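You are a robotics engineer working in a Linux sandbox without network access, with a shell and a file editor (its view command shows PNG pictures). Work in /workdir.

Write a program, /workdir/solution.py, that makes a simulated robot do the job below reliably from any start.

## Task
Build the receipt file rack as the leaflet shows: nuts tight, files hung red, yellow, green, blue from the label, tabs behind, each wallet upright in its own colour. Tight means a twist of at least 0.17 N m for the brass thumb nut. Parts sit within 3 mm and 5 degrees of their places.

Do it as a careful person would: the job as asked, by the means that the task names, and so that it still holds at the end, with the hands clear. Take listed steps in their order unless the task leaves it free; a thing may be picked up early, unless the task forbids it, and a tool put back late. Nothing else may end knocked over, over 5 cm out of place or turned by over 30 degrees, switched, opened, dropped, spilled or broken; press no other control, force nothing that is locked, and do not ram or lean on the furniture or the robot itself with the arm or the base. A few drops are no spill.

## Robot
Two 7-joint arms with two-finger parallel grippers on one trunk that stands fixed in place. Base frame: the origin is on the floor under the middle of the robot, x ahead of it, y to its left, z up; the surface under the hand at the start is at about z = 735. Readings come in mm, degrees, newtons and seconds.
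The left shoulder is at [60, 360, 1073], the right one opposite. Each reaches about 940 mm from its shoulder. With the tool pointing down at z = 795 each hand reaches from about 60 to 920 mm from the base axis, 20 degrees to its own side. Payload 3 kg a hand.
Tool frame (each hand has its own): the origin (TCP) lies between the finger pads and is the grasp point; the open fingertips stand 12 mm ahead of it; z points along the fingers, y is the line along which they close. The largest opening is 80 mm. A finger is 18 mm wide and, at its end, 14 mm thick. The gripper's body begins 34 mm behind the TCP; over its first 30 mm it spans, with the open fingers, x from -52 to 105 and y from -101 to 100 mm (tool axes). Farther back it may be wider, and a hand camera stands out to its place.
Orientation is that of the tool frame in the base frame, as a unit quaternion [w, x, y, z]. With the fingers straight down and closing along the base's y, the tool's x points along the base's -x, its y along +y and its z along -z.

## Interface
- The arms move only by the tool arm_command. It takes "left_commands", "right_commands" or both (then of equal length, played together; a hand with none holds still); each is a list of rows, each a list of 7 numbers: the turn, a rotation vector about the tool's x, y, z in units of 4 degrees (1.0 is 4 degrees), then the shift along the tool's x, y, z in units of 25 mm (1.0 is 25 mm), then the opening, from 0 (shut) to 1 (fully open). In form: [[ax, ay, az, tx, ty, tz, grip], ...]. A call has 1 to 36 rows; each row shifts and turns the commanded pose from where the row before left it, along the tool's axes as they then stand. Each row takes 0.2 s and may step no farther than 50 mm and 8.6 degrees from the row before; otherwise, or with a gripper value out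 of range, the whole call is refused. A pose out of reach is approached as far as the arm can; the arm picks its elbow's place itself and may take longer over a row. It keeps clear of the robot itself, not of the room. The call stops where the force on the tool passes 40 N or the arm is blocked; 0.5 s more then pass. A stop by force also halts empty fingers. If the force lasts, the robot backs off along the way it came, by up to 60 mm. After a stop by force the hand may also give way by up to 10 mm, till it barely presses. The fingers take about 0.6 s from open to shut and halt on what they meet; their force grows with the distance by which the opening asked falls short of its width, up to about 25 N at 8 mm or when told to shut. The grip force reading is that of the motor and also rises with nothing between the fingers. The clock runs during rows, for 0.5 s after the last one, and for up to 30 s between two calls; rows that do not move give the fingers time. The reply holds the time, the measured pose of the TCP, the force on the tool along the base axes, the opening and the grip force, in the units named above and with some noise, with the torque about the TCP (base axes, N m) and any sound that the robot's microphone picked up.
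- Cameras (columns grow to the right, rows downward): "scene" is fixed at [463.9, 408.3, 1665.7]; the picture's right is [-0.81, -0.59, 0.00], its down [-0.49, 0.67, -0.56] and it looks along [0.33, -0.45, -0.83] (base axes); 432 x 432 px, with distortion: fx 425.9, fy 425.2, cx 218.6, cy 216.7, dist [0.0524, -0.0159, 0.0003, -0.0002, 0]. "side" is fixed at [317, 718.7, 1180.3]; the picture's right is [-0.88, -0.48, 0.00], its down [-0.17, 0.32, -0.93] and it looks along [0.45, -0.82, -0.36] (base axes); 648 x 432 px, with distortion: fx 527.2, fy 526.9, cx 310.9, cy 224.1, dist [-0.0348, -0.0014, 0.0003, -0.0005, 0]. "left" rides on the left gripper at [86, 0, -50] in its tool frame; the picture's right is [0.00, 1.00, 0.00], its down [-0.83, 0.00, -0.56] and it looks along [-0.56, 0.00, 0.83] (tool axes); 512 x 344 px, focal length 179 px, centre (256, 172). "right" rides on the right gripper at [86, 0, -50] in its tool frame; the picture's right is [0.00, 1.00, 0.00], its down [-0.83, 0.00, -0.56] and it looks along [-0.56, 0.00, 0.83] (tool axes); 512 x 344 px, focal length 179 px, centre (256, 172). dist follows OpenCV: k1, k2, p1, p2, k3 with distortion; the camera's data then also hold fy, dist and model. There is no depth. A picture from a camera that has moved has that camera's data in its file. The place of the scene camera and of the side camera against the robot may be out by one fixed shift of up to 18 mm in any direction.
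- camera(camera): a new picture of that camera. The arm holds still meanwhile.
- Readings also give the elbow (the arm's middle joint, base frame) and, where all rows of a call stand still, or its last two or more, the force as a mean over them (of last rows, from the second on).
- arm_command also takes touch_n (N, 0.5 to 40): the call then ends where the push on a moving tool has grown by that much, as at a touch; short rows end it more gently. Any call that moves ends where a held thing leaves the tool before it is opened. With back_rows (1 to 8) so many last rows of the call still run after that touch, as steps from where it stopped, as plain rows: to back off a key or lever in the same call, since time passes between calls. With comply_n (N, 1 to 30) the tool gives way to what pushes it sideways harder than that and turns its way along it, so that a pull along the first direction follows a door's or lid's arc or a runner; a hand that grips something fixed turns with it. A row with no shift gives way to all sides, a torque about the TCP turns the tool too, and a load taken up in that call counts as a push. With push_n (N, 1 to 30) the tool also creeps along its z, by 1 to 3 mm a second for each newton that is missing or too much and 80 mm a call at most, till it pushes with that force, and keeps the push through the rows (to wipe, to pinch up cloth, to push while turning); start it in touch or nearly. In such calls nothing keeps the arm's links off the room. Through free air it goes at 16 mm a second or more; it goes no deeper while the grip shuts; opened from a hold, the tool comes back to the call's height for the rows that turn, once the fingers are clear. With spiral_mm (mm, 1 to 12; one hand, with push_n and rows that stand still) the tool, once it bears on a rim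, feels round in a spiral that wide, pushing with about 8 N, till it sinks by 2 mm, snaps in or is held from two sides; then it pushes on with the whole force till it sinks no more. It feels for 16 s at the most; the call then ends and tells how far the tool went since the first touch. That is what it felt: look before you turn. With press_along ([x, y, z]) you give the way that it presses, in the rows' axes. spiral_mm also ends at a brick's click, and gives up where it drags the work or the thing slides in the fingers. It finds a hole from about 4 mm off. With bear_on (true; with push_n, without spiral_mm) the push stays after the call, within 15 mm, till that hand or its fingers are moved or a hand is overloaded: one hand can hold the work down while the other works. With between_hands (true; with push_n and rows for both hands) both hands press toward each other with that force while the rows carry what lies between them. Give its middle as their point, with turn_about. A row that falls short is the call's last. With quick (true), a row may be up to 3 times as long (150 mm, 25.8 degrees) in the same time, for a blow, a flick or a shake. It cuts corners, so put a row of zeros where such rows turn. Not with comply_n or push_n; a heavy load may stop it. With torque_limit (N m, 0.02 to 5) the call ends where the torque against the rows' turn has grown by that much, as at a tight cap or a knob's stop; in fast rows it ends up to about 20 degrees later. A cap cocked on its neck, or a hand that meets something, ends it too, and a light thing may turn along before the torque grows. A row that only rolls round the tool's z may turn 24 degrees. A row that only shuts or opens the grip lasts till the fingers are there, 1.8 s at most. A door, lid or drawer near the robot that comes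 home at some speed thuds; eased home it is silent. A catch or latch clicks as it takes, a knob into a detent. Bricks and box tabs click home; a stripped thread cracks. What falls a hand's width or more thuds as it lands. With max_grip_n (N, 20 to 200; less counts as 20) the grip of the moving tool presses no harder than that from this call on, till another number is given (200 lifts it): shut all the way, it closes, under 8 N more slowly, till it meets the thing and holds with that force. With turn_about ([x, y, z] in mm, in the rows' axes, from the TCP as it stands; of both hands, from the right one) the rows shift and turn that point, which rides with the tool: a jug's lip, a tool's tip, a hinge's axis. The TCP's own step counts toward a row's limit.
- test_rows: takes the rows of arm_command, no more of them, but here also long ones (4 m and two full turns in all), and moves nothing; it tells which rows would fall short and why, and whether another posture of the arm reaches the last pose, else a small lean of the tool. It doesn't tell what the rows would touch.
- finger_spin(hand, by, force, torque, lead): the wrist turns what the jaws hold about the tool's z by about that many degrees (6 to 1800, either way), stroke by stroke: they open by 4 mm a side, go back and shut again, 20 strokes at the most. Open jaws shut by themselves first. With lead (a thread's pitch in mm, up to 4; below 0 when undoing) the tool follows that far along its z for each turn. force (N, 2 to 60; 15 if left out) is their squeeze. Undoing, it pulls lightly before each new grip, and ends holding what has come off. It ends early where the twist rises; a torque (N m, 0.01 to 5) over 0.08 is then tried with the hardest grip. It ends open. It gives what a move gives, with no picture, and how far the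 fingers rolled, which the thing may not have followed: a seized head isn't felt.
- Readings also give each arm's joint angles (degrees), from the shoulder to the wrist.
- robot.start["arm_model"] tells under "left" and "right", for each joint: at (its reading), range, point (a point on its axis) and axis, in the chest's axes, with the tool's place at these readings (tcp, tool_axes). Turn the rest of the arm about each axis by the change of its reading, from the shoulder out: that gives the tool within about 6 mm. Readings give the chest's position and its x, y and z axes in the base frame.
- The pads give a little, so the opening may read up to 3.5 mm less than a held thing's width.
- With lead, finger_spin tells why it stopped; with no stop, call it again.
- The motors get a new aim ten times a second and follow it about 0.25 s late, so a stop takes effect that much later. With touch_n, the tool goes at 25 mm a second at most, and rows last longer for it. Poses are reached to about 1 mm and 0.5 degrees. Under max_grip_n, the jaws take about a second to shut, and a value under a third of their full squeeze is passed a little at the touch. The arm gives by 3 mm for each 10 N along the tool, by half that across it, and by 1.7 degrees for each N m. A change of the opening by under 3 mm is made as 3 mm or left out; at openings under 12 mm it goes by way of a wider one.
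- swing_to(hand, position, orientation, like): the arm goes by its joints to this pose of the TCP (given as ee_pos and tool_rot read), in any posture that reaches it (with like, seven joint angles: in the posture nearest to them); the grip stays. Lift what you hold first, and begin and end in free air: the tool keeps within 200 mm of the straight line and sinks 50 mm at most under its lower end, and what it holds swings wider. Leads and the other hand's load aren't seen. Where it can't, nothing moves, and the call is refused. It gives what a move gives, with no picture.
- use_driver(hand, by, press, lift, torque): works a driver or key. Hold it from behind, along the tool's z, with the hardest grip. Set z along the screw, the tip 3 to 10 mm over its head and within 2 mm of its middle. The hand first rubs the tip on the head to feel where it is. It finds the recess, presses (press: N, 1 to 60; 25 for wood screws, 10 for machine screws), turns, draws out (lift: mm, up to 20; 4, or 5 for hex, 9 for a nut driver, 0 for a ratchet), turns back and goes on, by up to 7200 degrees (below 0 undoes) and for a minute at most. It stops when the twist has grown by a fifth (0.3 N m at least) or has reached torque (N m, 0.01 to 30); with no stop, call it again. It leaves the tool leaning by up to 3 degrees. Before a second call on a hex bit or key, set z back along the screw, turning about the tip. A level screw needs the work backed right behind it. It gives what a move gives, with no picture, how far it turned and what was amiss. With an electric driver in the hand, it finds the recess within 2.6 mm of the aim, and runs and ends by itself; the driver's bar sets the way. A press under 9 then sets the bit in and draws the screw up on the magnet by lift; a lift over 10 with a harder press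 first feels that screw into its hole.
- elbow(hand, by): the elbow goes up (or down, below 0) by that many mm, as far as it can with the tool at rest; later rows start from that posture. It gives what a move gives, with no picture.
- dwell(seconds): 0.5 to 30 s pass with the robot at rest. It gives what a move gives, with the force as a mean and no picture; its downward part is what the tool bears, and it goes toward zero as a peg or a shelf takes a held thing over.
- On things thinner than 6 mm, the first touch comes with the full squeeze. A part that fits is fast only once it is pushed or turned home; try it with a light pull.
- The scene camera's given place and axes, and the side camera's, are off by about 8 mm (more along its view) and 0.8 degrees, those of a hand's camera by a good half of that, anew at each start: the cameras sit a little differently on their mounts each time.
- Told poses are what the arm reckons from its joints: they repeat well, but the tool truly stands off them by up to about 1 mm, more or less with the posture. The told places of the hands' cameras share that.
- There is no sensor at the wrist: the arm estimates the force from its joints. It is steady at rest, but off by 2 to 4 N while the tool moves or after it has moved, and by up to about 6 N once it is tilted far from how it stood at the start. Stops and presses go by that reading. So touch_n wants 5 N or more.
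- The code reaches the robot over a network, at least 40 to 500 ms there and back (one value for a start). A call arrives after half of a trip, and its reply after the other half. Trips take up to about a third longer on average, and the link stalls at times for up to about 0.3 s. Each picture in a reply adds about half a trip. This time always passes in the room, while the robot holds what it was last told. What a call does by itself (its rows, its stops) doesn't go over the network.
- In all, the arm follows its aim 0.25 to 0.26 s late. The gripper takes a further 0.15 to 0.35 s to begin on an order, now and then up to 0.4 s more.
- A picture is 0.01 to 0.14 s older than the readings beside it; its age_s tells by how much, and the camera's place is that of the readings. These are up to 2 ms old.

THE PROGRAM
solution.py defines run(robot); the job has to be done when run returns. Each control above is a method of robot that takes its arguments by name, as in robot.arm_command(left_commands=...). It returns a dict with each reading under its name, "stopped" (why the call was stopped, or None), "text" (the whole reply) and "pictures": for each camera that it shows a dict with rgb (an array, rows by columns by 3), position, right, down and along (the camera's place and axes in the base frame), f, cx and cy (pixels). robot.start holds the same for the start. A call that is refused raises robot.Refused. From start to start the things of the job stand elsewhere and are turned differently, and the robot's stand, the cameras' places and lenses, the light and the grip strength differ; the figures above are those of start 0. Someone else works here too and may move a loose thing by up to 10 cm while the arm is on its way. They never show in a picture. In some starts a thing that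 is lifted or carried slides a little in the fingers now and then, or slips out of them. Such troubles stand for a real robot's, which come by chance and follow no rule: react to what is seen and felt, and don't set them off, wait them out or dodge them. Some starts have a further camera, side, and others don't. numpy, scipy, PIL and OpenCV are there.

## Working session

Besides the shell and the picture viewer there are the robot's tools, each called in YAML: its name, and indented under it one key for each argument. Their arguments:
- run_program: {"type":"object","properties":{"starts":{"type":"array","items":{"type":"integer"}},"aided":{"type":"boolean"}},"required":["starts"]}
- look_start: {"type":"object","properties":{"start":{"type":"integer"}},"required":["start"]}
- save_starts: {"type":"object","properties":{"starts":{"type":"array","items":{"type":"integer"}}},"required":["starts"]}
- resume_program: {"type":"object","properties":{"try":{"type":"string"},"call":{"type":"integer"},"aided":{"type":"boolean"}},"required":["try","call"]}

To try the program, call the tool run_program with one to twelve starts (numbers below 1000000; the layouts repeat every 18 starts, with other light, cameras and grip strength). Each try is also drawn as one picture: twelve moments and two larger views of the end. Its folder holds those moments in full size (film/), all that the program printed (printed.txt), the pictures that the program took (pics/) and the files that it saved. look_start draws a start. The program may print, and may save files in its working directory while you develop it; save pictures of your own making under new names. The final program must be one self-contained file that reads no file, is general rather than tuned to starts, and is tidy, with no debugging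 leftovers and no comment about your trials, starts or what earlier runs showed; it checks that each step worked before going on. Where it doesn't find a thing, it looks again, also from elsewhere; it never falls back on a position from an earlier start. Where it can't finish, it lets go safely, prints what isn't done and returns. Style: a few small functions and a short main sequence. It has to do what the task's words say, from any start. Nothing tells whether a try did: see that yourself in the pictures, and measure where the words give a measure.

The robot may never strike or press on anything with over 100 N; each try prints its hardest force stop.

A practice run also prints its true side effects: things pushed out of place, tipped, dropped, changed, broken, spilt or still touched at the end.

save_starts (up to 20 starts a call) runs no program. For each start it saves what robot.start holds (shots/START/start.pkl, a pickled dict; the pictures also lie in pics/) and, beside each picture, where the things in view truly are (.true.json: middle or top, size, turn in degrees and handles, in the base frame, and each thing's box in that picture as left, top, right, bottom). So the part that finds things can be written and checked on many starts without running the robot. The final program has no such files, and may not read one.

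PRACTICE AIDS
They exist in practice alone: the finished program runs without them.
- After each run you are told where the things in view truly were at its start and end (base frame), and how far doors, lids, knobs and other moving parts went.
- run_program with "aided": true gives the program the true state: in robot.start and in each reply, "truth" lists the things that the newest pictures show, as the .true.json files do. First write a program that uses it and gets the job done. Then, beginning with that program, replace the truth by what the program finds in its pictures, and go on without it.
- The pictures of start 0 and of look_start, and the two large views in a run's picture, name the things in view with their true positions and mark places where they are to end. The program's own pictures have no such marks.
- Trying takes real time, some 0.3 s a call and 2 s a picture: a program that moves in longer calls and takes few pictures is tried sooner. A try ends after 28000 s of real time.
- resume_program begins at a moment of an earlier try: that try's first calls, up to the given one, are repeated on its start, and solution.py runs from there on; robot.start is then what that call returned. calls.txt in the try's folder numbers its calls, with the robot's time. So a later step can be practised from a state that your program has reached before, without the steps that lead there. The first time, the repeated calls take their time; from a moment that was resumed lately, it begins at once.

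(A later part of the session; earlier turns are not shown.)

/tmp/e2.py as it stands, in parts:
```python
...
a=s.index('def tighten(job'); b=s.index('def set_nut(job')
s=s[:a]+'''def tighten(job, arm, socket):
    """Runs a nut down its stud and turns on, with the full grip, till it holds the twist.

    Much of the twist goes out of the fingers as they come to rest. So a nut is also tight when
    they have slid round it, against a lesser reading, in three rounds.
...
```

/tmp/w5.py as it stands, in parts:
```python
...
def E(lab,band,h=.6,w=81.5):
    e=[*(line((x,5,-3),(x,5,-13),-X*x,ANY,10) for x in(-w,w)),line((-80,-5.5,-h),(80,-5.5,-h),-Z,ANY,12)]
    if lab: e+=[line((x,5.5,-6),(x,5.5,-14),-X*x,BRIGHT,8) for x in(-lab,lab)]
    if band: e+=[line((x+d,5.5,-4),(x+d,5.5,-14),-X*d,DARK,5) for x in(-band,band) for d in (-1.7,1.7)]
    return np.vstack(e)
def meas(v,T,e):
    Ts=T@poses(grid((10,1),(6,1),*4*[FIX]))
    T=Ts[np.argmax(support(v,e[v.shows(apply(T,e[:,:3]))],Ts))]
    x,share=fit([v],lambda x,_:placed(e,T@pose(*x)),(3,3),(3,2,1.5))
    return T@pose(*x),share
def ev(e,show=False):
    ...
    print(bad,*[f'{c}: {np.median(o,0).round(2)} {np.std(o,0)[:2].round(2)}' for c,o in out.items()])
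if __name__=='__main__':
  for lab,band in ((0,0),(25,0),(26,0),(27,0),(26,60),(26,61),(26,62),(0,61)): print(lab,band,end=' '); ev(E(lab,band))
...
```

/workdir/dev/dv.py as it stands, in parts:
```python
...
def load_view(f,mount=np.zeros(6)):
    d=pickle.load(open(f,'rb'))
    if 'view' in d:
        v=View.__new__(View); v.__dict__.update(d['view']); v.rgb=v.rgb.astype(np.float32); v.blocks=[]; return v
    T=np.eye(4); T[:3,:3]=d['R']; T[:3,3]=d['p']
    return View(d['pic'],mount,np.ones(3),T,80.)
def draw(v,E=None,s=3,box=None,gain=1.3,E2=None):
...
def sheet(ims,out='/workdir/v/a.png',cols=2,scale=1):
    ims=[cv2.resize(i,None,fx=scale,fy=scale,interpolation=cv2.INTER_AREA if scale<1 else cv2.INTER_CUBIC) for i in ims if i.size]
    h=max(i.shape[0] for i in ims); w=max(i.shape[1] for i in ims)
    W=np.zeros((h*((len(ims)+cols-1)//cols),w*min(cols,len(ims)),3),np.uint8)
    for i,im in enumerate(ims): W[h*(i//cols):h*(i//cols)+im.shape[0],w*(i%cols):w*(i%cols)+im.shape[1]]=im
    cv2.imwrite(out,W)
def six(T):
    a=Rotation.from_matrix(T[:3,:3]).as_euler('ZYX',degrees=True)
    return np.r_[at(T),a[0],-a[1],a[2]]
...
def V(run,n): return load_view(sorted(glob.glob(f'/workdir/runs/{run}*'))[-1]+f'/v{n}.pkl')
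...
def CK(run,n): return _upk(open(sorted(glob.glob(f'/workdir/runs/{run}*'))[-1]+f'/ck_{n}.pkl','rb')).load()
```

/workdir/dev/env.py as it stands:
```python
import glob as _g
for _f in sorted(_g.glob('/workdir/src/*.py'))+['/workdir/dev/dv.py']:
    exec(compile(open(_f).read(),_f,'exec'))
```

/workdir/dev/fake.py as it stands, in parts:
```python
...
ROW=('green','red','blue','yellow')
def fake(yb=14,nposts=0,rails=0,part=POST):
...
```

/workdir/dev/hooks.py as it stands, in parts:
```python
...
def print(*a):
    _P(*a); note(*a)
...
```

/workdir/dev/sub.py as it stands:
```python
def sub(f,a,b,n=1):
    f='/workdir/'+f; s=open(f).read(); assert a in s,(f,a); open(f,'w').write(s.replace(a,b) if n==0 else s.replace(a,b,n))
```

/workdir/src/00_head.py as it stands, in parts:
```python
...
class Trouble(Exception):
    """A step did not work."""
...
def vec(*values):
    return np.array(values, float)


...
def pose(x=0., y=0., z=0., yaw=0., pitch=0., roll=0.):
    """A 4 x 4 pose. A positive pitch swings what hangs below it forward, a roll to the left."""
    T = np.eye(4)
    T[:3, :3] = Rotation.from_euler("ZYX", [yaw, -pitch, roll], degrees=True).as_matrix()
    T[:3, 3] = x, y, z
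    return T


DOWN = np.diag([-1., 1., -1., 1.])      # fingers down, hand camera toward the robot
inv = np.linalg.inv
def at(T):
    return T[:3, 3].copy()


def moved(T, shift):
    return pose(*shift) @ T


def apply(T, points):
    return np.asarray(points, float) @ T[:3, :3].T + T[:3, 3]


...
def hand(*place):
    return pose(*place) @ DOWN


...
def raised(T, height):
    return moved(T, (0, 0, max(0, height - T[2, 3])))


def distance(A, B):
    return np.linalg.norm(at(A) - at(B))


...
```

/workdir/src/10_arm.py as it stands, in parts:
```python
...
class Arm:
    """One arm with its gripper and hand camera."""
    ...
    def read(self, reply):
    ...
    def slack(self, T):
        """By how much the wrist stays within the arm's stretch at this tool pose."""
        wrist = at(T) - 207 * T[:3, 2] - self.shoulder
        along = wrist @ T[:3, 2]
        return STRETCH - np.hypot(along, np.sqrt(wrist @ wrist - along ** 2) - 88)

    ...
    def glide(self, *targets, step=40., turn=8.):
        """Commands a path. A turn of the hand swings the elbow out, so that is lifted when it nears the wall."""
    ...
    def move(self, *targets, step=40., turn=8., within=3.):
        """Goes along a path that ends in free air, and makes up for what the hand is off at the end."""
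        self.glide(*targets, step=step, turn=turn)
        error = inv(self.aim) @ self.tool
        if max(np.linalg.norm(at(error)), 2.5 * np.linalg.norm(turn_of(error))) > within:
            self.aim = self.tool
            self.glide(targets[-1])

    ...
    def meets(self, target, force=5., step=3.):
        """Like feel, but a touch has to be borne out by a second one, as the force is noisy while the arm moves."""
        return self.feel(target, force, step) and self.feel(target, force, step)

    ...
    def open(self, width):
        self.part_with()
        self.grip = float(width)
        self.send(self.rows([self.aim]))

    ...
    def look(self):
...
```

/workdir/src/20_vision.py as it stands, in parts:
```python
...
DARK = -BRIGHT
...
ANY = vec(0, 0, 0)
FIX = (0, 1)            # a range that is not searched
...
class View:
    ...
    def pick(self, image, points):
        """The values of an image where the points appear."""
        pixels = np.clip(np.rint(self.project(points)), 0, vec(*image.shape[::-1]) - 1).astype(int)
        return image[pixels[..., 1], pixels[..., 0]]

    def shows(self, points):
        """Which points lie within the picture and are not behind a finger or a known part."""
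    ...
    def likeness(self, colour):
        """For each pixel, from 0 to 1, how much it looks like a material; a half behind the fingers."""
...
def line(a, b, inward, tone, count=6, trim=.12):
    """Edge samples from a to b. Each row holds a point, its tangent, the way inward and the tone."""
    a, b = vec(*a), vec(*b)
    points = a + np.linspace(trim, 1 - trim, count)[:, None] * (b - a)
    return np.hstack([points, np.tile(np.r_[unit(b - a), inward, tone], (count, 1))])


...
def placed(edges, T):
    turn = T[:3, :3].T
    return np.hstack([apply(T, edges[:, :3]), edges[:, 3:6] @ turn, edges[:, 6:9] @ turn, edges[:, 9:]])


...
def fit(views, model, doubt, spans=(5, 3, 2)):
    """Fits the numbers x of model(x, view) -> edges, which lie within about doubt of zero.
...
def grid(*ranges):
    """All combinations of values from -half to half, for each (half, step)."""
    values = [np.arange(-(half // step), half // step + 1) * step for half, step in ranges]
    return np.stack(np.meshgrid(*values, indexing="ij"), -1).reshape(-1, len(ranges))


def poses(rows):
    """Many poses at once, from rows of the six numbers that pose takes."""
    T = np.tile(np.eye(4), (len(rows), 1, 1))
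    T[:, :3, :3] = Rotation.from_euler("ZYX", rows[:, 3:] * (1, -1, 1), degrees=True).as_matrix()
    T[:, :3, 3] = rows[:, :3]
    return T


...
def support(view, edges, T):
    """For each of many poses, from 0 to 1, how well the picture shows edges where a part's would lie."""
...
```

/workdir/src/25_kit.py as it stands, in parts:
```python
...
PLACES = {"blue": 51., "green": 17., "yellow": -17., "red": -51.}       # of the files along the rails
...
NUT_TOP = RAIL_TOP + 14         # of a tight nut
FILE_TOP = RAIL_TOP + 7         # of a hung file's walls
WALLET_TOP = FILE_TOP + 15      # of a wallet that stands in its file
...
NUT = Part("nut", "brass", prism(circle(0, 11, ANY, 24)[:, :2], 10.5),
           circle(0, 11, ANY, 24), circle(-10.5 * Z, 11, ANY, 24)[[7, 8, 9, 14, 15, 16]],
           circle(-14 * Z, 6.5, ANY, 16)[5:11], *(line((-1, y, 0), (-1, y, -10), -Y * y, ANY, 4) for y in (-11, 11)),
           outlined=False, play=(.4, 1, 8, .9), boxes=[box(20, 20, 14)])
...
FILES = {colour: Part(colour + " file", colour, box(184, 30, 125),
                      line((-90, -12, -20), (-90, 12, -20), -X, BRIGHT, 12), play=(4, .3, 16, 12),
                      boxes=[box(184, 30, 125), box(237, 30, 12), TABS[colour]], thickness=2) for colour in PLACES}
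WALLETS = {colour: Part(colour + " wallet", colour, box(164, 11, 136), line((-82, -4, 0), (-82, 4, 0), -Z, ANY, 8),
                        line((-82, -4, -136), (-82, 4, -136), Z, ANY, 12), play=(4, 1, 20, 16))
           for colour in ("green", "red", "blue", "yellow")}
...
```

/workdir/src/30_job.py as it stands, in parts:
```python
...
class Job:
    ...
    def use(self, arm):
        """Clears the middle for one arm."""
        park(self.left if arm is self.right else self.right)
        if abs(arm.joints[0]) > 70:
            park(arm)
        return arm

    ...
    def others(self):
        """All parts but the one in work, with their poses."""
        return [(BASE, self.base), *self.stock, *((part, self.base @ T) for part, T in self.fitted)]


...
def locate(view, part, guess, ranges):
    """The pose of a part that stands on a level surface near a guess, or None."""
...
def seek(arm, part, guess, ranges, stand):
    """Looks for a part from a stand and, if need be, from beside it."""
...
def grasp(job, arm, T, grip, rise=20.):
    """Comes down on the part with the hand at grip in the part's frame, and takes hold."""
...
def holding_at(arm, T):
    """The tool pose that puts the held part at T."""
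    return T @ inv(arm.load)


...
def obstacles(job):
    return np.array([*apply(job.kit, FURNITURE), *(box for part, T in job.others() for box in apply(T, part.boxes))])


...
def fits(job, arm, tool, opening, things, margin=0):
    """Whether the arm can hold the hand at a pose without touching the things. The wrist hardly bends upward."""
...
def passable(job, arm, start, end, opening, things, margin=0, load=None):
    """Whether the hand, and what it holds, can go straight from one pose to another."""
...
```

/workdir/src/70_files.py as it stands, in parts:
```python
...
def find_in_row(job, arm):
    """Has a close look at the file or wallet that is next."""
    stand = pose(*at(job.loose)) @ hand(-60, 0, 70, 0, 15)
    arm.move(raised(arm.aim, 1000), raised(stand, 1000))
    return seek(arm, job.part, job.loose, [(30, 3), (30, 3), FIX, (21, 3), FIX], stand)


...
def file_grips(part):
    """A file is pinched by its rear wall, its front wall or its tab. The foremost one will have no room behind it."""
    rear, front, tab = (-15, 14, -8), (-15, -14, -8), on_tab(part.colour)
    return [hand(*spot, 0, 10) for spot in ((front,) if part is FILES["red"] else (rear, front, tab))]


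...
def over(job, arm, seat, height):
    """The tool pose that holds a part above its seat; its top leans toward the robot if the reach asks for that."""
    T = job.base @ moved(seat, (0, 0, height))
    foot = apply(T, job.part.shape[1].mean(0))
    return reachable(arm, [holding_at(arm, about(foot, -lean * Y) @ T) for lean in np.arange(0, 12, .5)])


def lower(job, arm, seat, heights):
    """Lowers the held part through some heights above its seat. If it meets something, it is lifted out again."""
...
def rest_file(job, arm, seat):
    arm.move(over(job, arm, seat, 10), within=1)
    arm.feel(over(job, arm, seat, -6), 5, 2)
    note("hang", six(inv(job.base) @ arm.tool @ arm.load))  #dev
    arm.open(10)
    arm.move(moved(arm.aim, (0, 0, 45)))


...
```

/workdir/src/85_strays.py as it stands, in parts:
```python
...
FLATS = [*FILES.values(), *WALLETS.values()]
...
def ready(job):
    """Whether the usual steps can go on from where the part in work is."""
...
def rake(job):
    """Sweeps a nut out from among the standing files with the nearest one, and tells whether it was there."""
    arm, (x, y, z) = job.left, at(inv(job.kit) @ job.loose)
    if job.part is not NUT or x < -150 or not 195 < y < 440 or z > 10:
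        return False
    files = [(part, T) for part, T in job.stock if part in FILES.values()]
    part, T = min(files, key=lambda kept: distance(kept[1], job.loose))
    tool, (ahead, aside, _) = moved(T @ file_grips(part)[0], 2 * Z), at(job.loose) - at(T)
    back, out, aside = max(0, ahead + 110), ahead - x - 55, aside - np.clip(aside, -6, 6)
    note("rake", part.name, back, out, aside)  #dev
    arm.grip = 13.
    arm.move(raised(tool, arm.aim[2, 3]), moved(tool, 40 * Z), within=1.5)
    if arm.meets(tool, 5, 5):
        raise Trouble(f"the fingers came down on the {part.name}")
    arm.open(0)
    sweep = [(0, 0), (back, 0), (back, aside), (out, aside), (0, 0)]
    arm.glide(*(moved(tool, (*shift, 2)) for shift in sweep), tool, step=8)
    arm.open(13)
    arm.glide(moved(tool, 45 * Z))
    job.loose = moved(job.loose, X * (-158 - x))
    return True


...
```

View /workdir/v/a.png

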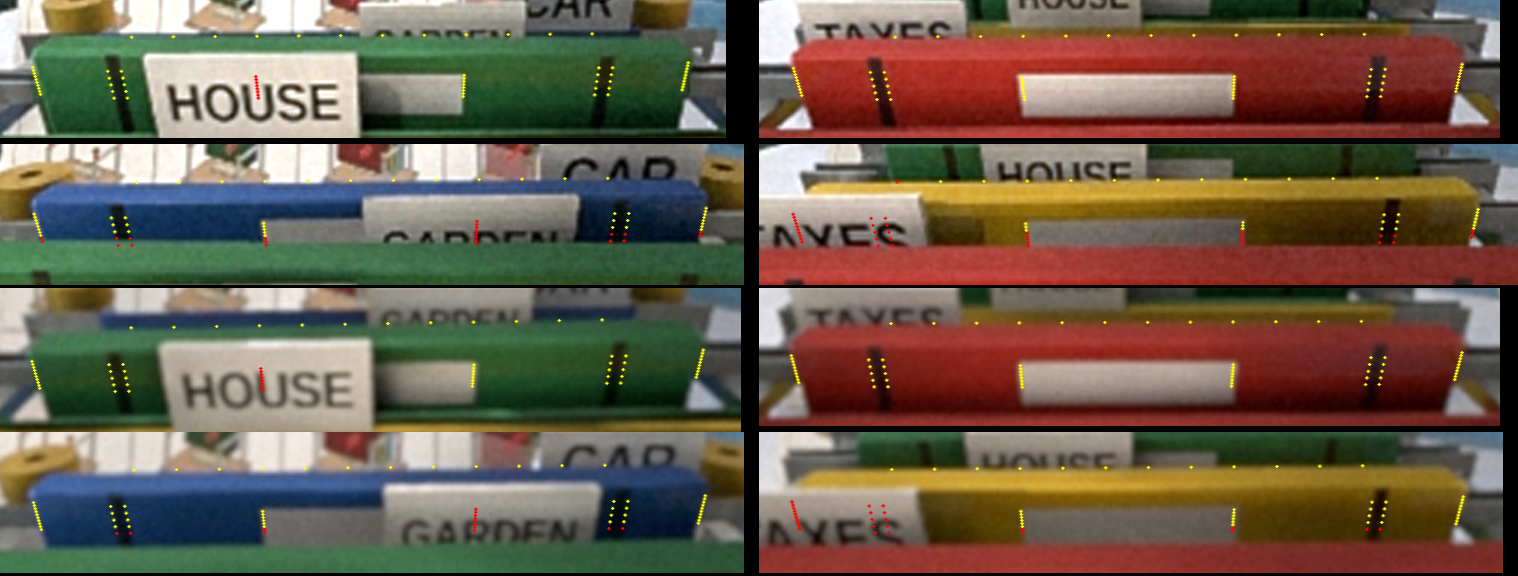

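```bash
cd /workdir; cat > /tmp/w6.py <<'E'
exec(open('/tmp/w5.py').read().split("if __name__")[0])
e=E(0,60.7); ev(e,True)
ims=[]
for run,v,base,part,seat in D:
    U=meas(v,base@seat,e)[0]
    if distance(U,base@seat)>3.2: im=draw(v,placed(e,U),s=3,box=12,gain=1.5); cv2.putText(im,run,(4,16),0,.5,(0,255,255)); ims.append(im)
sheet(ims,cols=2)
exec(open('/workdir/dev/fake.py').read())
for yb in (-86,-36,14,64):
  for c in ROW:
    job=fake(yb,part=WALLETS[c]); things=obstacles(job); T=job.base@pose(PLACES[c],0,WALLET_TOP,90)
    print(yb,c,[(a.name[0],x,p,round(a.slack(T@pose(yaw=yaw)@hand(x,0,2.5,0,p)))) for a,yaw in ((job.right,0),(job.left,180)) for x in (-65,-72) for p in (35,45) if fits(job,a,T@pose(yaw=yaw)@hand(x,0,2.5,0,p),18,things)])
E
time python3 /tmp/w6.py; sed -n 1,58p src/10_arm.py
```

```text
068_start112 green [ 2.3 -0.9] 0.88 0.0
068_start112 blue [ 2.6 -1.1] 0.87 0.0
068_start113 red [ 2. -1.] 0.77 0.0
068_start113 blue [6.7 3.1] 0.68 0.0
068_start114 blue [-5.2 -7.7] 0.26 8.9
068_start116 yellow [1.8 1.2] 1.0 0.0
068_start118 green [-2.   0.2] 0.77 0.0
068_start121 blue [0.5 2.3] 0.83 0.0
068_start121 yellow [3. 1.] 0.88 0.1
068_start123 red [ 2.1 -0.9] 0.73 0.0
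069_start115 green [-0.1  3.3] 0.65 19.4
069_start115 yellow [2.1 0. ] 1.0 0.0
069_start125 yellow [-1.8 -0.8] 0.77 0.0
069_start129 green [-0.9 -2. ] 0.83 0.0
069_start129 blue [ 0.1 -1.5] 0.75 1.3
079_start146 green [ 2.7 -0.5] 0.48 0.0
079_start146 red [ 0.1 -0.1] 0.88 0.0
079_start146 blue [-0.6  0.6] 0.82 0.0
079_start146 yellow [-2.8  0.6] 0.79 1.1
079_start148 blue [0.5 3.5] 0.71 0.0
079_start150 yellow [ 2.2 -1.7] 0.93 0.0
4 blue: [ 0.12 -0.1   0.91] [1.45 1.63] green: [ 0.07 -0.28  0.86] [0.89 0.91] yellow: [0.11 0.09 0.93] [1.14 0.79] red: [-0.14  0.02  0.96] [0.77 0.63]
-86 green [('r', -65, 35, 72), ('r', -65, 45, 75), ('r', -72, 35, 73), ('r', -72, 45, 76), ('l', -65, 35, 30), ('l', -65, 45, 39), ('l', -72, 35, 33), ('l', -72, 45, 41)]
-86 red [('r', -65, 35, 139), ('r', -65, 45, 143), ('r', -72, 35, 140), ('r', -72, 45, 144)]
-86 blue [('l', -65, 45, 7), ('l', -72, 45, 9)]
-86 yellow [('r', -65, 35, 105), ('r', -65, 45, 109), ('r', -72, 35, 106), ('r', -72, 45, 110)]
-36 green [('r', -65, 35, 64), ('r', -65, 45, 69), ('r', -72, 35, 65), ('r', -72, 45, 70), ('l', -65, 35, 46), ('l', -65, 45, 54), ('l', -72, 35, 48), ('l', -72, 45, 55)]
-36 red [('r', -65, 35, 130), ('r', -65, 45, 136), ('r', -72, 35, 132), ('r', -72, 45, 137)]
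-36 blue [('l', -65, 35, 14), ('l', -65, 45, 21), ('l', -72, 35, 16), ('l', -72, 45, 22)]
-36 yellow [('r', -65, 35, 97), ('r', -65, 45, 102), ('r', -72, 35, 98), ('r', -72, 45, 104)]
14 green [('r', -65, 35, 52), ('r', -65, 45, 59), ('r', -72, 35, 54), ('r', -72, 45, 61), ('l', -65, 35, 59), ('l', -65, 45, 65), ('l', -72, 35, 61), ('l', -72, 45, 66)]
14 red [('r', -65, 35, 118), ('r', -65, 45, 125), ('r', -72, 35, 120), ('r', -72, 45, 127)]
14 blue [('l', -65, 35, 26), ('l', -65, 45, 31), ('l', -72, 35, 27), ('l', -72, 45, 33)]
14 yellow [('r', -65, 35, 85), ('r', -65, 45, 92), ('r', -72, 35, 87), ('r', -72, 45, 94)]
64 green [('r', -65, 35, 38), ('r', -65, 45, 46), ('r', -72, 35, 40), ('r', -72, 45, 48), ('l', -65, 35, 69), ('l', -65, 45, 73), ('l', -72, 35, 70), ('l', -72, 45, 74)]
64 red [('r', -65, 35, 102), ('r', -65, 45, 110), ('r', -72, 35, 104), ('r', -72, 45, 113)]
64 blue [('l', -65, 35, 35), ('l', -65, 45, 39), ('l', -72, 35, 36), ('l', -72, 45, 40)]
64 yellow [('r', -65, 35, 70), ('r', -65, 45, 78), ('r', -72, 35, 72), ('r', -72, 45, 80)]
# ---------------------------------------------------------------- arms

STRETCH = 719.          # shoulder to wrist, with the elbow straight


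class Arm:
    """One arm with its gripper and hand camera."""

    def __init__(self, job, robot, name):
        self.job, self.robot, self.name, self.side = job, robot, name, 1 if name == "left" else -1
        self.shoulder = vec(*robot.start["chest position"]) + robot.start["arm_model"][name]["point"][0]
        self.mount, self.bias, self.white = np.zeros(6), np.zeros(3), np.ones(3)
        self.read(robot.start)
        self.aim, self.grip, self.holding = self.tool, min(self.width, 80.), False

    def read(self, reply):
        w, x, y, z = reply[self.name + "_tool_rot"]
        self.tool = pose(*reply[self.name + "_ee_pos"] - self.bias)
        self.tool[:3, :3] = Rotation.from_quat([x, y, z, w]).as_matrix()
        self.width = reply[self.name + "_gripper_width"]
        self.force = vec(*reply[self.name + "_wrist_force"])
        self.torque = vec(*reply[self.name + "_ft_torque"])
        self.joints, self.elbow = reply[self.name + "_joint angles"], reply[self.name + "_elbow"]

    def slack(self, T):
        """By how much the wrist stays within the arm's stretch at this tool pose."""
        wrist = at(T) - 207 * T[:3, 2] - self.shoulder
        along = wrist @ T[:3, 2]
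        return STRETCH - np.hypot(along, np.sqrt(wrist @ wrist - along ** 2) - 88)

    def rows(self, targets, step=40., turn=8.):
        """Rows that lead through the targets, in the whole tenths in which the arm takes them."""
        rows = []
        for target in targets:
            start = self.aim
            sweep = angle(start, target)
            if sweep >= 45:
                sweep = np.abs(numbers(target @ DOWN) - numbers(start @ DOWN))[3:].sum()
            count = np.ceil(max(1, distance(start, target) / step, sweep / turn))
            for share in np.arange(1, count + 1) / count:
                change = inv(self.aim) @ blend(start, target, share)
                spin, shift = turn_of(change).round(1), at(change).round(1)
                rows.append([*(spin / 4).tolist(), *(shift / 25).tolist(), self.grip / 80])
                self.aim = self.aim @ pose(*shift) @ about((0, 0, 0), spin)
        return rows

    def follows(self, *targets):
        """Asks the robot whether the arm can go along a path."""
        aim, rows = self.aim, self.rows(targets, 300, 30)
        self.aim = aim
        text = self.robot.test_rows(**{self.name + "_commands": rows[:36]})["text"]
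        note("test", len(rows), text[:300])  #dev
        return "short by" not in text

    def send(self, rows, **options):
        """Plays rows and tells whether they were stopped."""
        for first in range(0, len(rows), 36):
            reply = self.robot.arm_command(**{self.name + "_commands": rows[first:first + 36]}, **options)
real	0m5.360s
user	0m5.386s
sys	0m0.138s
```

View /workdir/v/a.png

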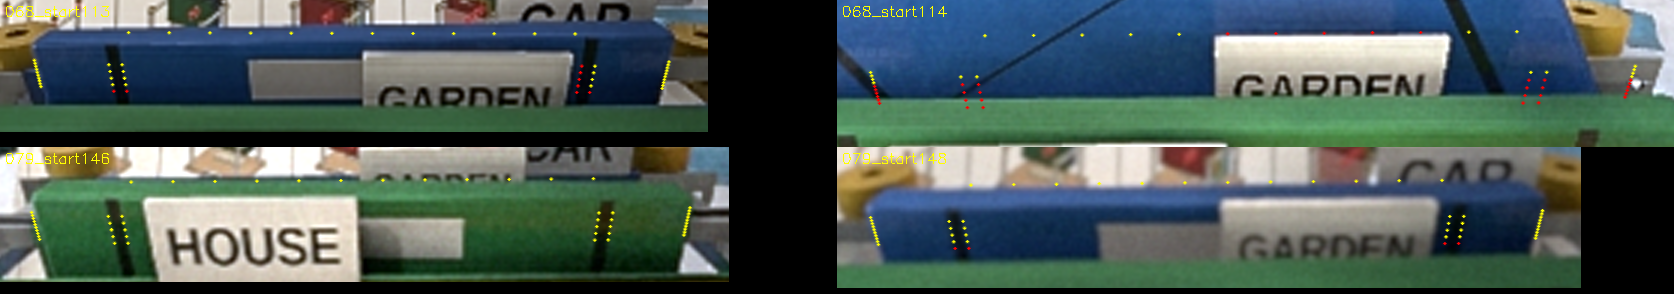

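```bash
cd /workdir; cp -r src /tmp/src_bak_1500; cat > /tmp/w7.py <<'E'
exec(open('/tmp/w3.py').read().split('def job(c)')[0])
def job(c):
    r,n,col,x,s=c; v=load_view(r+f'v{n}.pkl'); p=WALLETS[col]; T0=pose(*x)
    T=locate(v,p,T0,[(15,1),(1,1),FIX,FIX,FIX])
    return r[14:],n,x[0],T[0,3] if T is not None else 0,s
def note(*a): pass
with Pool(2) as P: R=P.map(job,C)
print(len(R))
for r in R:
    if abs(r[2]-r[3])>1: print(r[0],r[1],np.round(r[2:-1],2),r[-1])
E
time python3 /tmp/w7.py
```

```text
234
062_start101/ 854 [809.05 811.13] [ 0.82 -0.16  0.66 -0.    0.45  0.07] 0.76
062_start101/ 913 [809.02 810.86] [ 0.35 -0.02  0.74  0.    0.78  0.06] 0.87
062_start107/ 917 [807.79 809.48] [ 0.18 -1.21  1.53  0.03  0.55  0.28] 0.9
062_start109/ 880 [809.36 811.61] [ 0.24 -0.79  0.1   0.02  0.33  0.28] 0.89
062_start111/ 877 [808.11 811.4 ] [ 1.09 -0.69  0.23  0.01  0.73  0.03] 0.87
068_start112/ 896 [809.92 811.82] [ 0.55  0.23  0.61 -0.02  0.51 -0.09] 0.98
068_start112/ 956 [806.76 811.58] [-0.26  0.39  2.39 -0.01  2.62 -0.16] 0.7
068_start114/ 990 [812.14 810.06] [ 0.18  0.12  0.02 -0.02 -0.03  0.13] 0.87
068_start117/ 1033 [808.94 810.66] [ 0.31 -0.7   0.25  0.01  0.2   0.38] 0.86
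068_start118/ 903 [808.5  810.42] [  4.44  -0.26 -26.81   0.02  -7.    -0.03] 0.89
069_start115/ 1160 [808.41 810.57] [ 4.8   0.12 -2.17 -0.01 -1.3  -0.01] 0.84
069_start122/ 849 [803.41 810.54] [ 5.96  0.03 -1.08 -0.    0.03 -0.03] 0.87
069_start129/ 857 [808.93 811.51] [ 5.49 -0.61 -1.1   0.03 -0.93  0.07] 0.87
072_start134/ 1159 [822.58 811.16] [-5.02 -0.49 -2.49  0.01 -2.58 -0.04] 0.83
072_start140/ 826 [811.26 809.71] [-0.16 -1.06  0.35  0.02  0.1   0.25] 0.86
079_start146/ 972 [816.31 810.34] [ 0.55  2.83 -3.5   1.7  -3.98  0.24] 0.74
079_start148/ 1040 [808.16 810.98] [ 0.3  -0.41 -0.84  0.01  0.12  0.21] 0.83
079_start154/ 889 [809.07 811.4 ] [-0.12  0.41  0.61 -0.02  1.47  0.1 ] 0.7
079_start156/ 839 [823.27 811.19] [ 1.33 -0.9  -6.27  0.01 -7.15  0.42] 0.67
real	0m6.877s
user	0m11.004s
sys	0m1.898s
```

```bash
cd /workdir; cat > /tmp/w8.py <<'E'
exec(open('/tmp/w5.py').read().split("if __name__")[0])
e=E(0,60.7); R=[]
for run,v,base,part,seat in D:
    L=[l for l in open(f'/workdir/runs/{run}/log.txt') if f'sight {part.name}' in l]
    s=np.array(L[-1].split(' [')[1].split(']')[0].split(),float)
    U,sh=meas(v,base@seat,e)
    if sh>.6: R.append(np.r_[at(inv(base)@U)[:2]-at(seat)[:2],s,list(PLACES).index(part.colour)])
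R=np.array(R); ok=np.abs(R[:,0])<4; R=R[ok]
print(len(R),'dx vs sight y',np.polyfit(R[:,3],R[:,0],1),R[:,3].std(),R[:,3].mean(),R[:,0].std())
m=np.abs(R[:,2])<2.5
print('dy vs sight x',np.polyfit(R[m,2],R[m,1],1),R[m,2].std(),R[m,1].std())
for c in range(4): print(c,R[R[:,-1]==c,:2].mean(0),R[R[:,-1]==c,:2].std(0))
print(np.sort(np.hypot(R[:,0],R[:,1]))[::-1][:30])
E
time python3 /tmp/w8.py; sed -n 1,200p src/00_head.py
```

```text
169 dx vs sight y [0.25 0.25] 0.5298163525780631 -0.16532544378698225 0.7324749002452424
dy vs sight x [-0.11 -0.03] 0.5111790096213652 0.6927805247789451
0 [0.32 0.13] [0.61 0.97]
1 [ 0.16 -0.25] [0.63 0.74]
2 [0.18 0.04] [1.01 0.69]
3 [ 0.17 -0.03] [0.58 0.6 ]
[3.64 2.99 2.77 2.68 2.62 2.09 2.01 1.98 1.97 1.91 1.75 1.71 1.71 1.66 1.66 1.65 1.62 1.52 1.5  1.5  1.49 1.48 1.48 1.44 1.44 1.43 1.41 1.39 1.39 1.37]
"""Builds the receipt file rack: weight, posts, rails, nuts, files, wallets.

Lengths are in mm and angles in degrees. Every part is found by fitting its edges to pictures of
the hand cameras, which are calibrated on the rack's base at the start.
"""
from functools import lru_cache

import cv2
import numpy as np
from scipy.spatial.transform import Rotation

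X, Y, Z = np.eye(3)


class Trouble(Exception):
    """A step did not work."""


# ---------------------------------------------------------------- poses

def vec(*values):
    return np.array(values, float)


def unit(v):
    return v / np.maximum(np.linalg.norm(v, axis=-1, keepdims=True), 1e-9)


def pose(x=0., y=0., z=0., yaw=0., pitch=0., roll=0.):
    """A 4 x 4 pose. A positive pitch swings what hangs below it forward, a roll to the left."""
    T = np.eye(4)
    T[:3, :3] = Rotation.from_euler("ZYX", [yaw, -pitch, roll], degrees=True).as_matrix()
    T[:3, 3] = x, y, z
    return T


DOWN = np.diag([-1., 1., -1., 1.])      # fingers down, hand camera toward the robot
inv = np.linalg.inv


def at(T):
    return T[:3, 3].copy()


def moved(T, shift):
    return pose(*shift) @ T


def apply(T, points):
    return np.asarray(points, float) @ T[:3, :3].T + T[:3, 3]


def turn_of(T):
    return Rotation.from_matrix(T[:3, :3]).as_rotvec(degrees=True)


def angle(A, B):
    return np.linalg.norm(turn_of(inv(A) @ B))


def tilt_of(T):
    return np.degrees(np.arccos(np.clip(T[2, 2], -1, 1)))


def yaw_of(T):
    return np.degrees(np.arctan2(-T[0, 1], T[1, 1]))


def about(point, turn):
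    """The motion that turns things about a point by a rotation vector."""
    T = np.eye(4)
    T[:3, :3] = Rotation.from_rotvec(turn, degrees=True).as_matrix()
    return pose(*point) @ T @ pose(*-np.asarray(point))


def numbers(T):
    """The six numbers from which pose builds T."""
    return np.r_[at(T), Rotation.from_matrix(T[:3, :3]).as_euler("ZYX", degrees=True) * (1, -1, 1)]


def hand(*place):
    return pose(*place) @ DOWN


def blend(A, B, share):
    """A tool pose on the way from A to B, on which the hand never turns its back to the robot."""
    if angle(A, B) < 45:
        return pose(*share * (at(B) - at(A))) @ about(at(A), share * turn_of(B @ inv(A))) @ A
    return hand(*(1 - share) * numbers(A @ DOWN) + share * numbers(B @ DOWN))


def raised(T, height):
    return moved(T, (0, 0, max(0, height - T[2, 3])))


def distance(A, B):
    return np.linalg.norm(at(A) - at(B))


def shifted_to(T, x, y):
    return moved(T, (x - T[0, 3], y - T[1, 3], 0))


real	0m2.446s
user	0m2.397s
sys	0m0.214s
```

```bash
cd /workdir; cat > src/80_wallets.py <<'E'
# ---------------------------------------------------------------- wallets

WALLET_GRIP = hand(-65, 0, -12, 0, 35)
CREEP = 1.3         # a wallet that is held at one end settles that far toward it

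# What shows of a wallet above its file: its ends, its two dark bands and its top.
WALLET_FACE = np.vstack([*(line((x, 5, -3), (x, 5, -13), -X * x, ANY, 10) for x in (-81.5, 81.5)),
                         *(line((x + side, 5.5, -4), (x + side, 5.5, -14), -X * side, DARK, 5)
                           for x in (-60.7, 60.7) for side in (-1.7, 1.7)),
                         line((-80, -5.5, -.6), (80, -5.5, -.6), -Z, ANY, 12)])


def take_wallet(job, arm):
    arm.grip = 28.
    T = find_in_row(job, arm)
    T = seek(arm, job.part, T, [(15, 1), (1, 1), FIX, FIX, FIX], arm.aim)       # its ends need a finer search
    arm.move(raised(T @ WALLET_GRIP, arm.aim[2, 3]))
    grasp(job, arm, T, WALLET_GRIP, 37)
    arm.glide(moved(arm.aim, (0, 0, 20)), step=8)
    arm.glide(moved(arm.aim, (0, 0, 218)), step=25)


def file_wallet(job, arm, seat, clear):
    """Lowers the held wallet into its file, till the fingertips are just above a height."""
    start = over(job, arm, seat, 172)
    arm.move(moved(start, (-40, -50, 0)), start, step=25, turn=6)
    lower(job, arm, seat, (150, 115, 80, 45))
    end = max(0, job.base[2, 3] + clear + 16.5 - over(job, arm, seat, 0)[2, 3])
    arm.meets(over(job, arm, seat, end), 5, 5)
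    arm.move(arm.aim, within=.8)
    note("wallet", six(inv(job.base @ seat) @ arm.tool @ arm.load))  #dev
    arm.open(18)
    arm.move(moved(arm.aim, (0, 0, 45)))


def see_wallet(job, seat):
    """By how much the wallet that stands in its file is off its seat, or None if it does not stand there."""
    arm, T = job.use(job.right), job.base @ seat
    arm.move(raised(arm.aim, 985), job.base @ hand(seat[0, 3] - 20, 0, FILE_TOP + 75, 0, 33))
    view = arm.look()
    like = view.likeness(job.part.colour)
    shown = max(view.pick(like, apply(T, grid((75, 5), FIX, FIX) + y * Y)).mean() for y in (-3, 0, 3))
    view.blocks += [(box, place) for part, place in job.others() if part in FLATS for box in part.boxes]
    places = T @ poses(grid((10, 1), (7, 1), FIX, FIX, FIX, FIX))
    T = places[np.argmax(support(view, WALLET_FACE[view.shows(apply(T, WALLET_FACE[:, :3]))], places))]
    x, share = fit([view], lambda x, _: placed(WALLET_FACE, T @ pose(*x)), (3, 3), (3, 2, 1.5))
    note("filed", view.call, shown, at(inv(job.base) @ T @ pose(*x)) - at(seat), share)  #dev
    return at(inv(job.base) @ T @ pose(*x)) - at(seat) if shown > .55 and share > .35 else None


def shift_wallet(job, seat, error):
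    """Takes a wallet that is off its seat by a corner that no tab is next to, and moves it there."""
    arm = job.use(job.left if job.part.colour == "blue" else job.right)
    T, grip = job.base @ moved(seat, error * (.6, 1, 0)), pose(yaw=90 + 90 * arm.side) @ hand(-72, 0, 2, 0, 45)
    arm.grip = 20.
    arm.move(raised(arm.aim, 1000), raised(moved(T @ grip, -40 * X), 1000), moved(T @ grip, 30 * Z))
    grasp(job, arm, T, grip, 22)
    arm.glide(moved(arm.aim, 2 * Z))
    arm.move(holding_at(arm, job.base @ moved(seat, 2 * Z)), step=2, within=.8)
    note("shifted", six(inv(job.base @ seat) @ arm.tool @ arm.load), arm.width)  #dev
    arm.open(18)
    arm.move(moved(arm.aim, (-10, 0, 45)) if False else moved(arm.aim, (0, 0, 45)))


def set_wallet(job):
    """Files the wallet and corrects its place. Once the fingers have centred it, only its ends are judged."""
    arm, colour = job.use(job.right), job.part.colour
    place = next(T for part, T in job.fitted if part is FILES[colour])
    seat = pose((place[0, 3] + PLACES[colour]) / 2 - .2, place[1, 3] / 2, WALLET_TOP, 90)
    if job.loose is job.origin or see_wallet(job, seat) is None:
        take_wallet(job, arm)
        file_wallet(job, arm, moved(seat, CREEP * Y + INJECT(job)), FILE_TOP + 22 * (colour == "blue"))
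    for allowed in ((2.1, 2.1), (5, 2.1), (8, 3)):
        error = see_wallet(job, seat)
        if error is None:
            raise Trouble(f"the {job.part.name} does not stand in its file")
        if np.linalg.norm(error[:2] / allowed) < 1:
            return seat
        shift_wallet(job, seat, error)
    raise Trouble(f"the {job.part.name} does not stay in its place")


E
python3 - <<'E'
exec(open('/workdir/dev/sub.py').read())
sub('src/80_wallets.py','''    arm.move(moved(arm.aim, (-10, 0, 45)) if False else moved(arm.aim, (0, 0, 45)))''','''    arm.move(moved(arm.aim, (0, 0, 45)))''')
sub('src/80_wallets.py',' + INJECT(job))',')')
sub('src/85_strays.py','not 195 < y < 440','not 137 < y < 440')
sub('src/85_strays.py','''    tool, (ahead, aside, _) = moved(T @ file_grips(part)[0], 2 * Z), at(job.loose) - at(T)
''','''    grip = file_grips(part)[0] if y > 203 else moved(file_grips(part)[-1], 5 * Z)       # to keep the hand off the rail
    tool, (ahead, aside, _) = moved(T @ grip, 2 * Z), at(job.loose) - at(T)
''')
E
cat dev/build.sh; grep -n "pose(yaw=90 + 90" src/80_wallets.py
cat > /tmp/r1.py <<'E'
exec(open('/workdir/dev/fake.py').read())
for yb in (-86,14,64):
  for x,y in ((-125,191),(-140,150),(-100,140),(-60,170),(-110,200),(-130,165)):
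    job=fake(yb,part=NUT); job.fitted+=[(NUT,pose(*s+(0,0,NUT_TOP))) for s in (FAR_LEFT,NEAR_LEFT,FAR_RIGHT)]
    job.loose=job.kit@pose(x,y,-8); things=np.array([t for t in obstacles(job)])
    green=job.stock[0]; others=job.stock; hits=[]
    job.stock=[s for s in others if s[0] is not FILES['green']]; things=obstacles(job); job.stock=others
    def _s(self,rows,**o):
        self.tool=self.aim; return False
    path=[]
    def rows(self,targets,step=40,turn=8,_r=Arm.__dict__['rows']):
        path.extend(targets); self.aim=targets[-1]; return [[0]*7]
    old=Arm.rows; Arm.rows=rows
    rdy=ready(job); ok=rake(job); Arm.rows=old
    seg=[passable(job,job.left,a,b,13,things,0) for a,b in zip(path[1:],path[2:])]
    print(yb,x,y,rdy,ok,''.join('.X'[not s] for s in seg),'ready after',ready(job))
E
python3 /tmp/r1.py
```

```text
#!/bin/bash
cd /workdir
if [ "$1" = final ]; then cat src/*.py | grep -v '#dev$' | python3 -c "import sys; print(sys.stdin.read().rstrip())" > solution.py
else cat src/*.py dev/dv.py dev/hooks.py dev/cfg.py > solution.py; fi
python3 -m py_compile solution.py && wc -l solution.py
54:    T, grip = job.base @ moved(seat, error * (.6, 1, 0)), pose(yaw=90 + 90 * arm.side) @ hand(-72, 0, 2, 0, 45)
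-86 -125 191 False True .......... ready after True
-86 -140 150 False True .......... ready after True
-86 -100 140 False True .......... ready after True
-86 -60 170 False True ....XX.... ready after True
-86 -110 200 False True .......... ready after True
-86 -130 165 False True .......... ready after True
14 -125 191 False True .......... ready after True
14 -140 150 False True .......... ready after True
14 -100 140 False True .......... ready after True
14 -60 170 False True .......... ready after True
14 -110 200 False True .......... ready after True
14 -130 165 False True .......... ready after True
64 -125 191 False True .......... ready after True
64 -140 150 False True .......... ready after True
64 -100 140 False True .......... ready after True
64 -60 170 False True .......... ready after True
64 -110 200 False True .......... ready after True
64 -130 165 False True .......... ready after True
```

```bash
cd /workdir; sed -n 150,186p runs/079_start146/log.txt | cut -c1-200; grep -l "passed its limit" runs/07[29]*/log.txt runs/06[289]*/log.txt; grep -h "l . touch_n=5.0 at \[6[01].* w 2[012]" runs/07[29]*/log.txt | cut -c1-130 | awk '{print $8}' | sort | uniq -c | head -30
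```

```text
[480]   where send:169 <- _logged:1964 <- glide:182 <- fetch_nut:1115 <- set_nut:1233 <- attempt:1867
[480] REPORT left [608.  11. 789.   0.  25.   0.] False
[480] REPORT right [ 480. -350. 1040.    0.    0.   -0.] False
[481] TRUTH []
[484] swing left [ 0.7  -0.3   0.45] 0.4 [1.0, -19.7, 0.3, 144.4, 0.4, 55.6, 0.8]
[494] match nut [488, 491, 494] [608.33  52.36 754.36  65.14  -0.01  -0.57] 1.0 1.0 0.74
[503] match nut [497, 500, 503, 488, 491, 494] [608.43  52.66 752.97  63.54   0.68   0.03] 1.0 1.0 0.81
[503] flips [0.22 0.22 3.72 3.72]
[503] hunted nut [608.4   52.61 758.22   3.54   0.31   0.6 ] 0.68
[506] base 506 [772.17 -87.72 765.97  -0.11] 1.0
[510] locate nut 510 [608.59  52.44 758.     0.04] 0.98 0.86
[513] locate nut 513 [608.68  53.21 758.     0.01] 1.0 0.77
[516]   l 5 touch_n=5 at [609.2   52.8  759.75] err [ 0.57 -0.39 -0.78] [ 0.2 -0.2 -0.2] f [ 1.2 -0.1 -1.2] t [0.01 0.08 0.11] w 29.4 
[519] LOST nut [610.   -41.79 785.25  -0.17   0.07   0.27] 0.0 after 2.4 [  0.8 -94.6  27.8]
[519]   l 7  at [610.   -41.8  787.75] err [ 0.47 45.21 17.24] [ 0.3 -0.1 -0.1] f [ 1.9 -0.4 -2.6] t [0.   0.08 0.1 ] w 0.0 row 5 (left hand): the held thing left the tool; the command
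[519] the far right nut: the nut slipped out of the fingers
[519]   where send:169 <- _logged:1964 <- glide:182 <- fetch_nut:1115 <- set_nut:1233 <- attempt:1867
[519] REPORT left [610. -42. 788.  -0.  25.   0.] False
[519] REPORT right [ 480. -350. 1040.    0.    0.   -0.] False
[520] TRUTH []
[523] swing left [-0.2   0.    0.25] 0.34 [0.6, -20.1, 0.7, 144.9, 0.4, 55.1, 0.8]
[533] match nut [527, 530, 533] [608.8    4.08 755.4    8.31   0.23  -0.25] 1.0 1.0 0.77
[542] match nut [536, 539, 542, 527, 530, 533] [608.41   4.33 753.46  24.8    0.74   0.46] 0.99 0.99 0.79
[542] flips [0.71 0.71 3.8  3.8 ]
[542] hunted nut [608.36   4.26 758.7   -5.2    0.41   0.77] 0.87
[546] base 546 [772.02 -87.92 765.97  -0.14] 1.0
[550] locate nut 550 [608.96   4.53 758.     0.05] 0.99 0.86
[553] locate nut 553 [608.73   4.59 758.     0.02] 1.0 0.95
[556]   l 5 touch_n=5 at [608.5    4.9  759.85] err [-0.21  0.28 -0.59] [-0.1 -0.  -0. ] f [ 2.3 -0.7 -0.4] t [0.08 0.16 0.05] w 29.0 
[560]   l 5 touch_n=5.0 at [609.6  -87.4  759.85] err [ 0.03 -0.32  2.31] [-0.2 -0.1 -0. ] f [ 2.4 -1.7  1.9] t [0.05 0.03 0.09] w 21.2 
[561]   l 1  at [609.2  -86.5  758.95] err [-0.37  0.58  1.41] [-0.1 -0.1 -0.1] f [ 2.2 -0.1 -0.6] t [ 0.01  0.07 -0.03] w 36.1 row 1 (left hand): the force on the tool passed its limit at
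[563] swing left [-0.2   0.1   0.05] 0.16 [1.1, -20.0, 0.2, 144.8, 0.2, 55.1, 1.2]
[567] locate nut 567 [610.6  -88.29 757.35   0.16] 1.0 0.86
[570] locate nut 570 [610.98 -88.17 757.35   0.34] 1.0 0.93
[572]   r 4 touch_n=5 at [610.68 -87.75 759.6 ] err [-0.29  0.4  -0.22] [-0.1 -0.   0.1] f [ 1.9  0.3 -2.2] t [-0.04  0.16 -0.09] w 29.1 
[578] sight nut 578 [-0.   -0.53  0.66 -0.   -0.    0.06] 0.87
[581]   r 5 touch_n=5 at [ 854.28 -194.05  929.8 ] err [0.5  0.07 2.79] [-0.2  0.4  0.1] f [ 1.  -0.6 -1.4] t [0.2  0.29 0.17] w 21.2 row 5 (right hand): TOUCH; the commanded pose now lies on th
runs/079_start146/log.txt
      2 759.51]
      1 759.62]
      1 759.65]
      2 759.6]
      1 759.72]
      1 759.83]
      1 759.85]
      2 759.87]
      1 759.91]
      1 759.97]
      2 760.01]
      1 760.06]
      1 760.07]
      1 760.1]
      1 760.25]
      1 760.2]
      1 760.36]
      2 760.37]
      2 760.3]
      1 760.41]
      1 760.42]
      1 760.43]
      1 760.51]
      1 760.59]
      1 760.6]
      1 760.71]
      1 760.75]
      1 760.79]
      1 760.7]
      1 760.81]
```

```bash
cd /workdir; cat > dev/cfg.py <<'E'
LAST=None
_fw=file_wallet
def file_wallet(job,arm,seat,clear):
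    rng=np.random.default_rng(int(abs(job.kit[0,3])*1e4)+len(job.fitted))
    off=vec(*[(0,4),(0,-4),(3.3,0),(-3.3,0),(2.5,-3),(-2.5,3)][rng.integers(6)],0)*(rng.random()<.55)
    note('INJECT offset',job.part.name,off)
    _fw(job,arm,moved(seat,off),clear)
E
dev/build.sh dev; cat > /tmp/s1.py <<'E'
exec(open('/workdir/dev/fake.py').read())
for c in ROW:
    job=fake(14,part=WALLETS[c]); seat=pose(PLACES[c],0,WALLET_TOP,90)
    Arm.feel=lambda s,t,*a:(setattr(s,'aim',t),False)[1]
    for a in (job.left,job.right): a.joints=[0]*7
    shift_wallet(job,seat,vec(2,3,0)); print(c,six(job.left.aim@DOWN).round(1),six(job.right.aim@DOWN).round(1),six(inv(job.base)@job.loose).round(1))
st=CK('079_start148',21)['job']; job=fake(-36,part=WALLETS['blue']); job.base=st['base']; job.fitted=st['fitted'][:-1]
import re
n=[l for l in open('/workdir/runs/079_start148/log.txt') if 'filed' in l][2].split()[2]
Arm.look=lambda s:V('079_start148',n)
for a in (job.left,job.right): a.joints=[0]*7
print(see_wallet(job,st['fitted'][-1][1]))
E
python3 /tmp/s1.py
```

```text
2059 solution.py
green [ 480.  350. 1040.    0.   -0.    0.] [789. -58. 979.  90.  45.   0.] [ 17.   0. 166.  90.  -0.   0.]
red [ 480.  350. 1040.    0.   -0.    0.] [721. -58. 979.  90.  45.   0.] [-51.   0. 166.  90.  -0.   0.]
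blue [823.  86. 979. -90.  45.   0.] [ 480. -350. 1040.    0.   -0.    0.] [ 51.   0. 166.  90.  -0.   0.]
yellow [ 480.  350. 1040.    0.   -0.    0.] [755. -58. 979.  90.  45.   0.] [-17.   0. 166.  90.  -0.   0.]
[0.67 3.58 0.  ]
```

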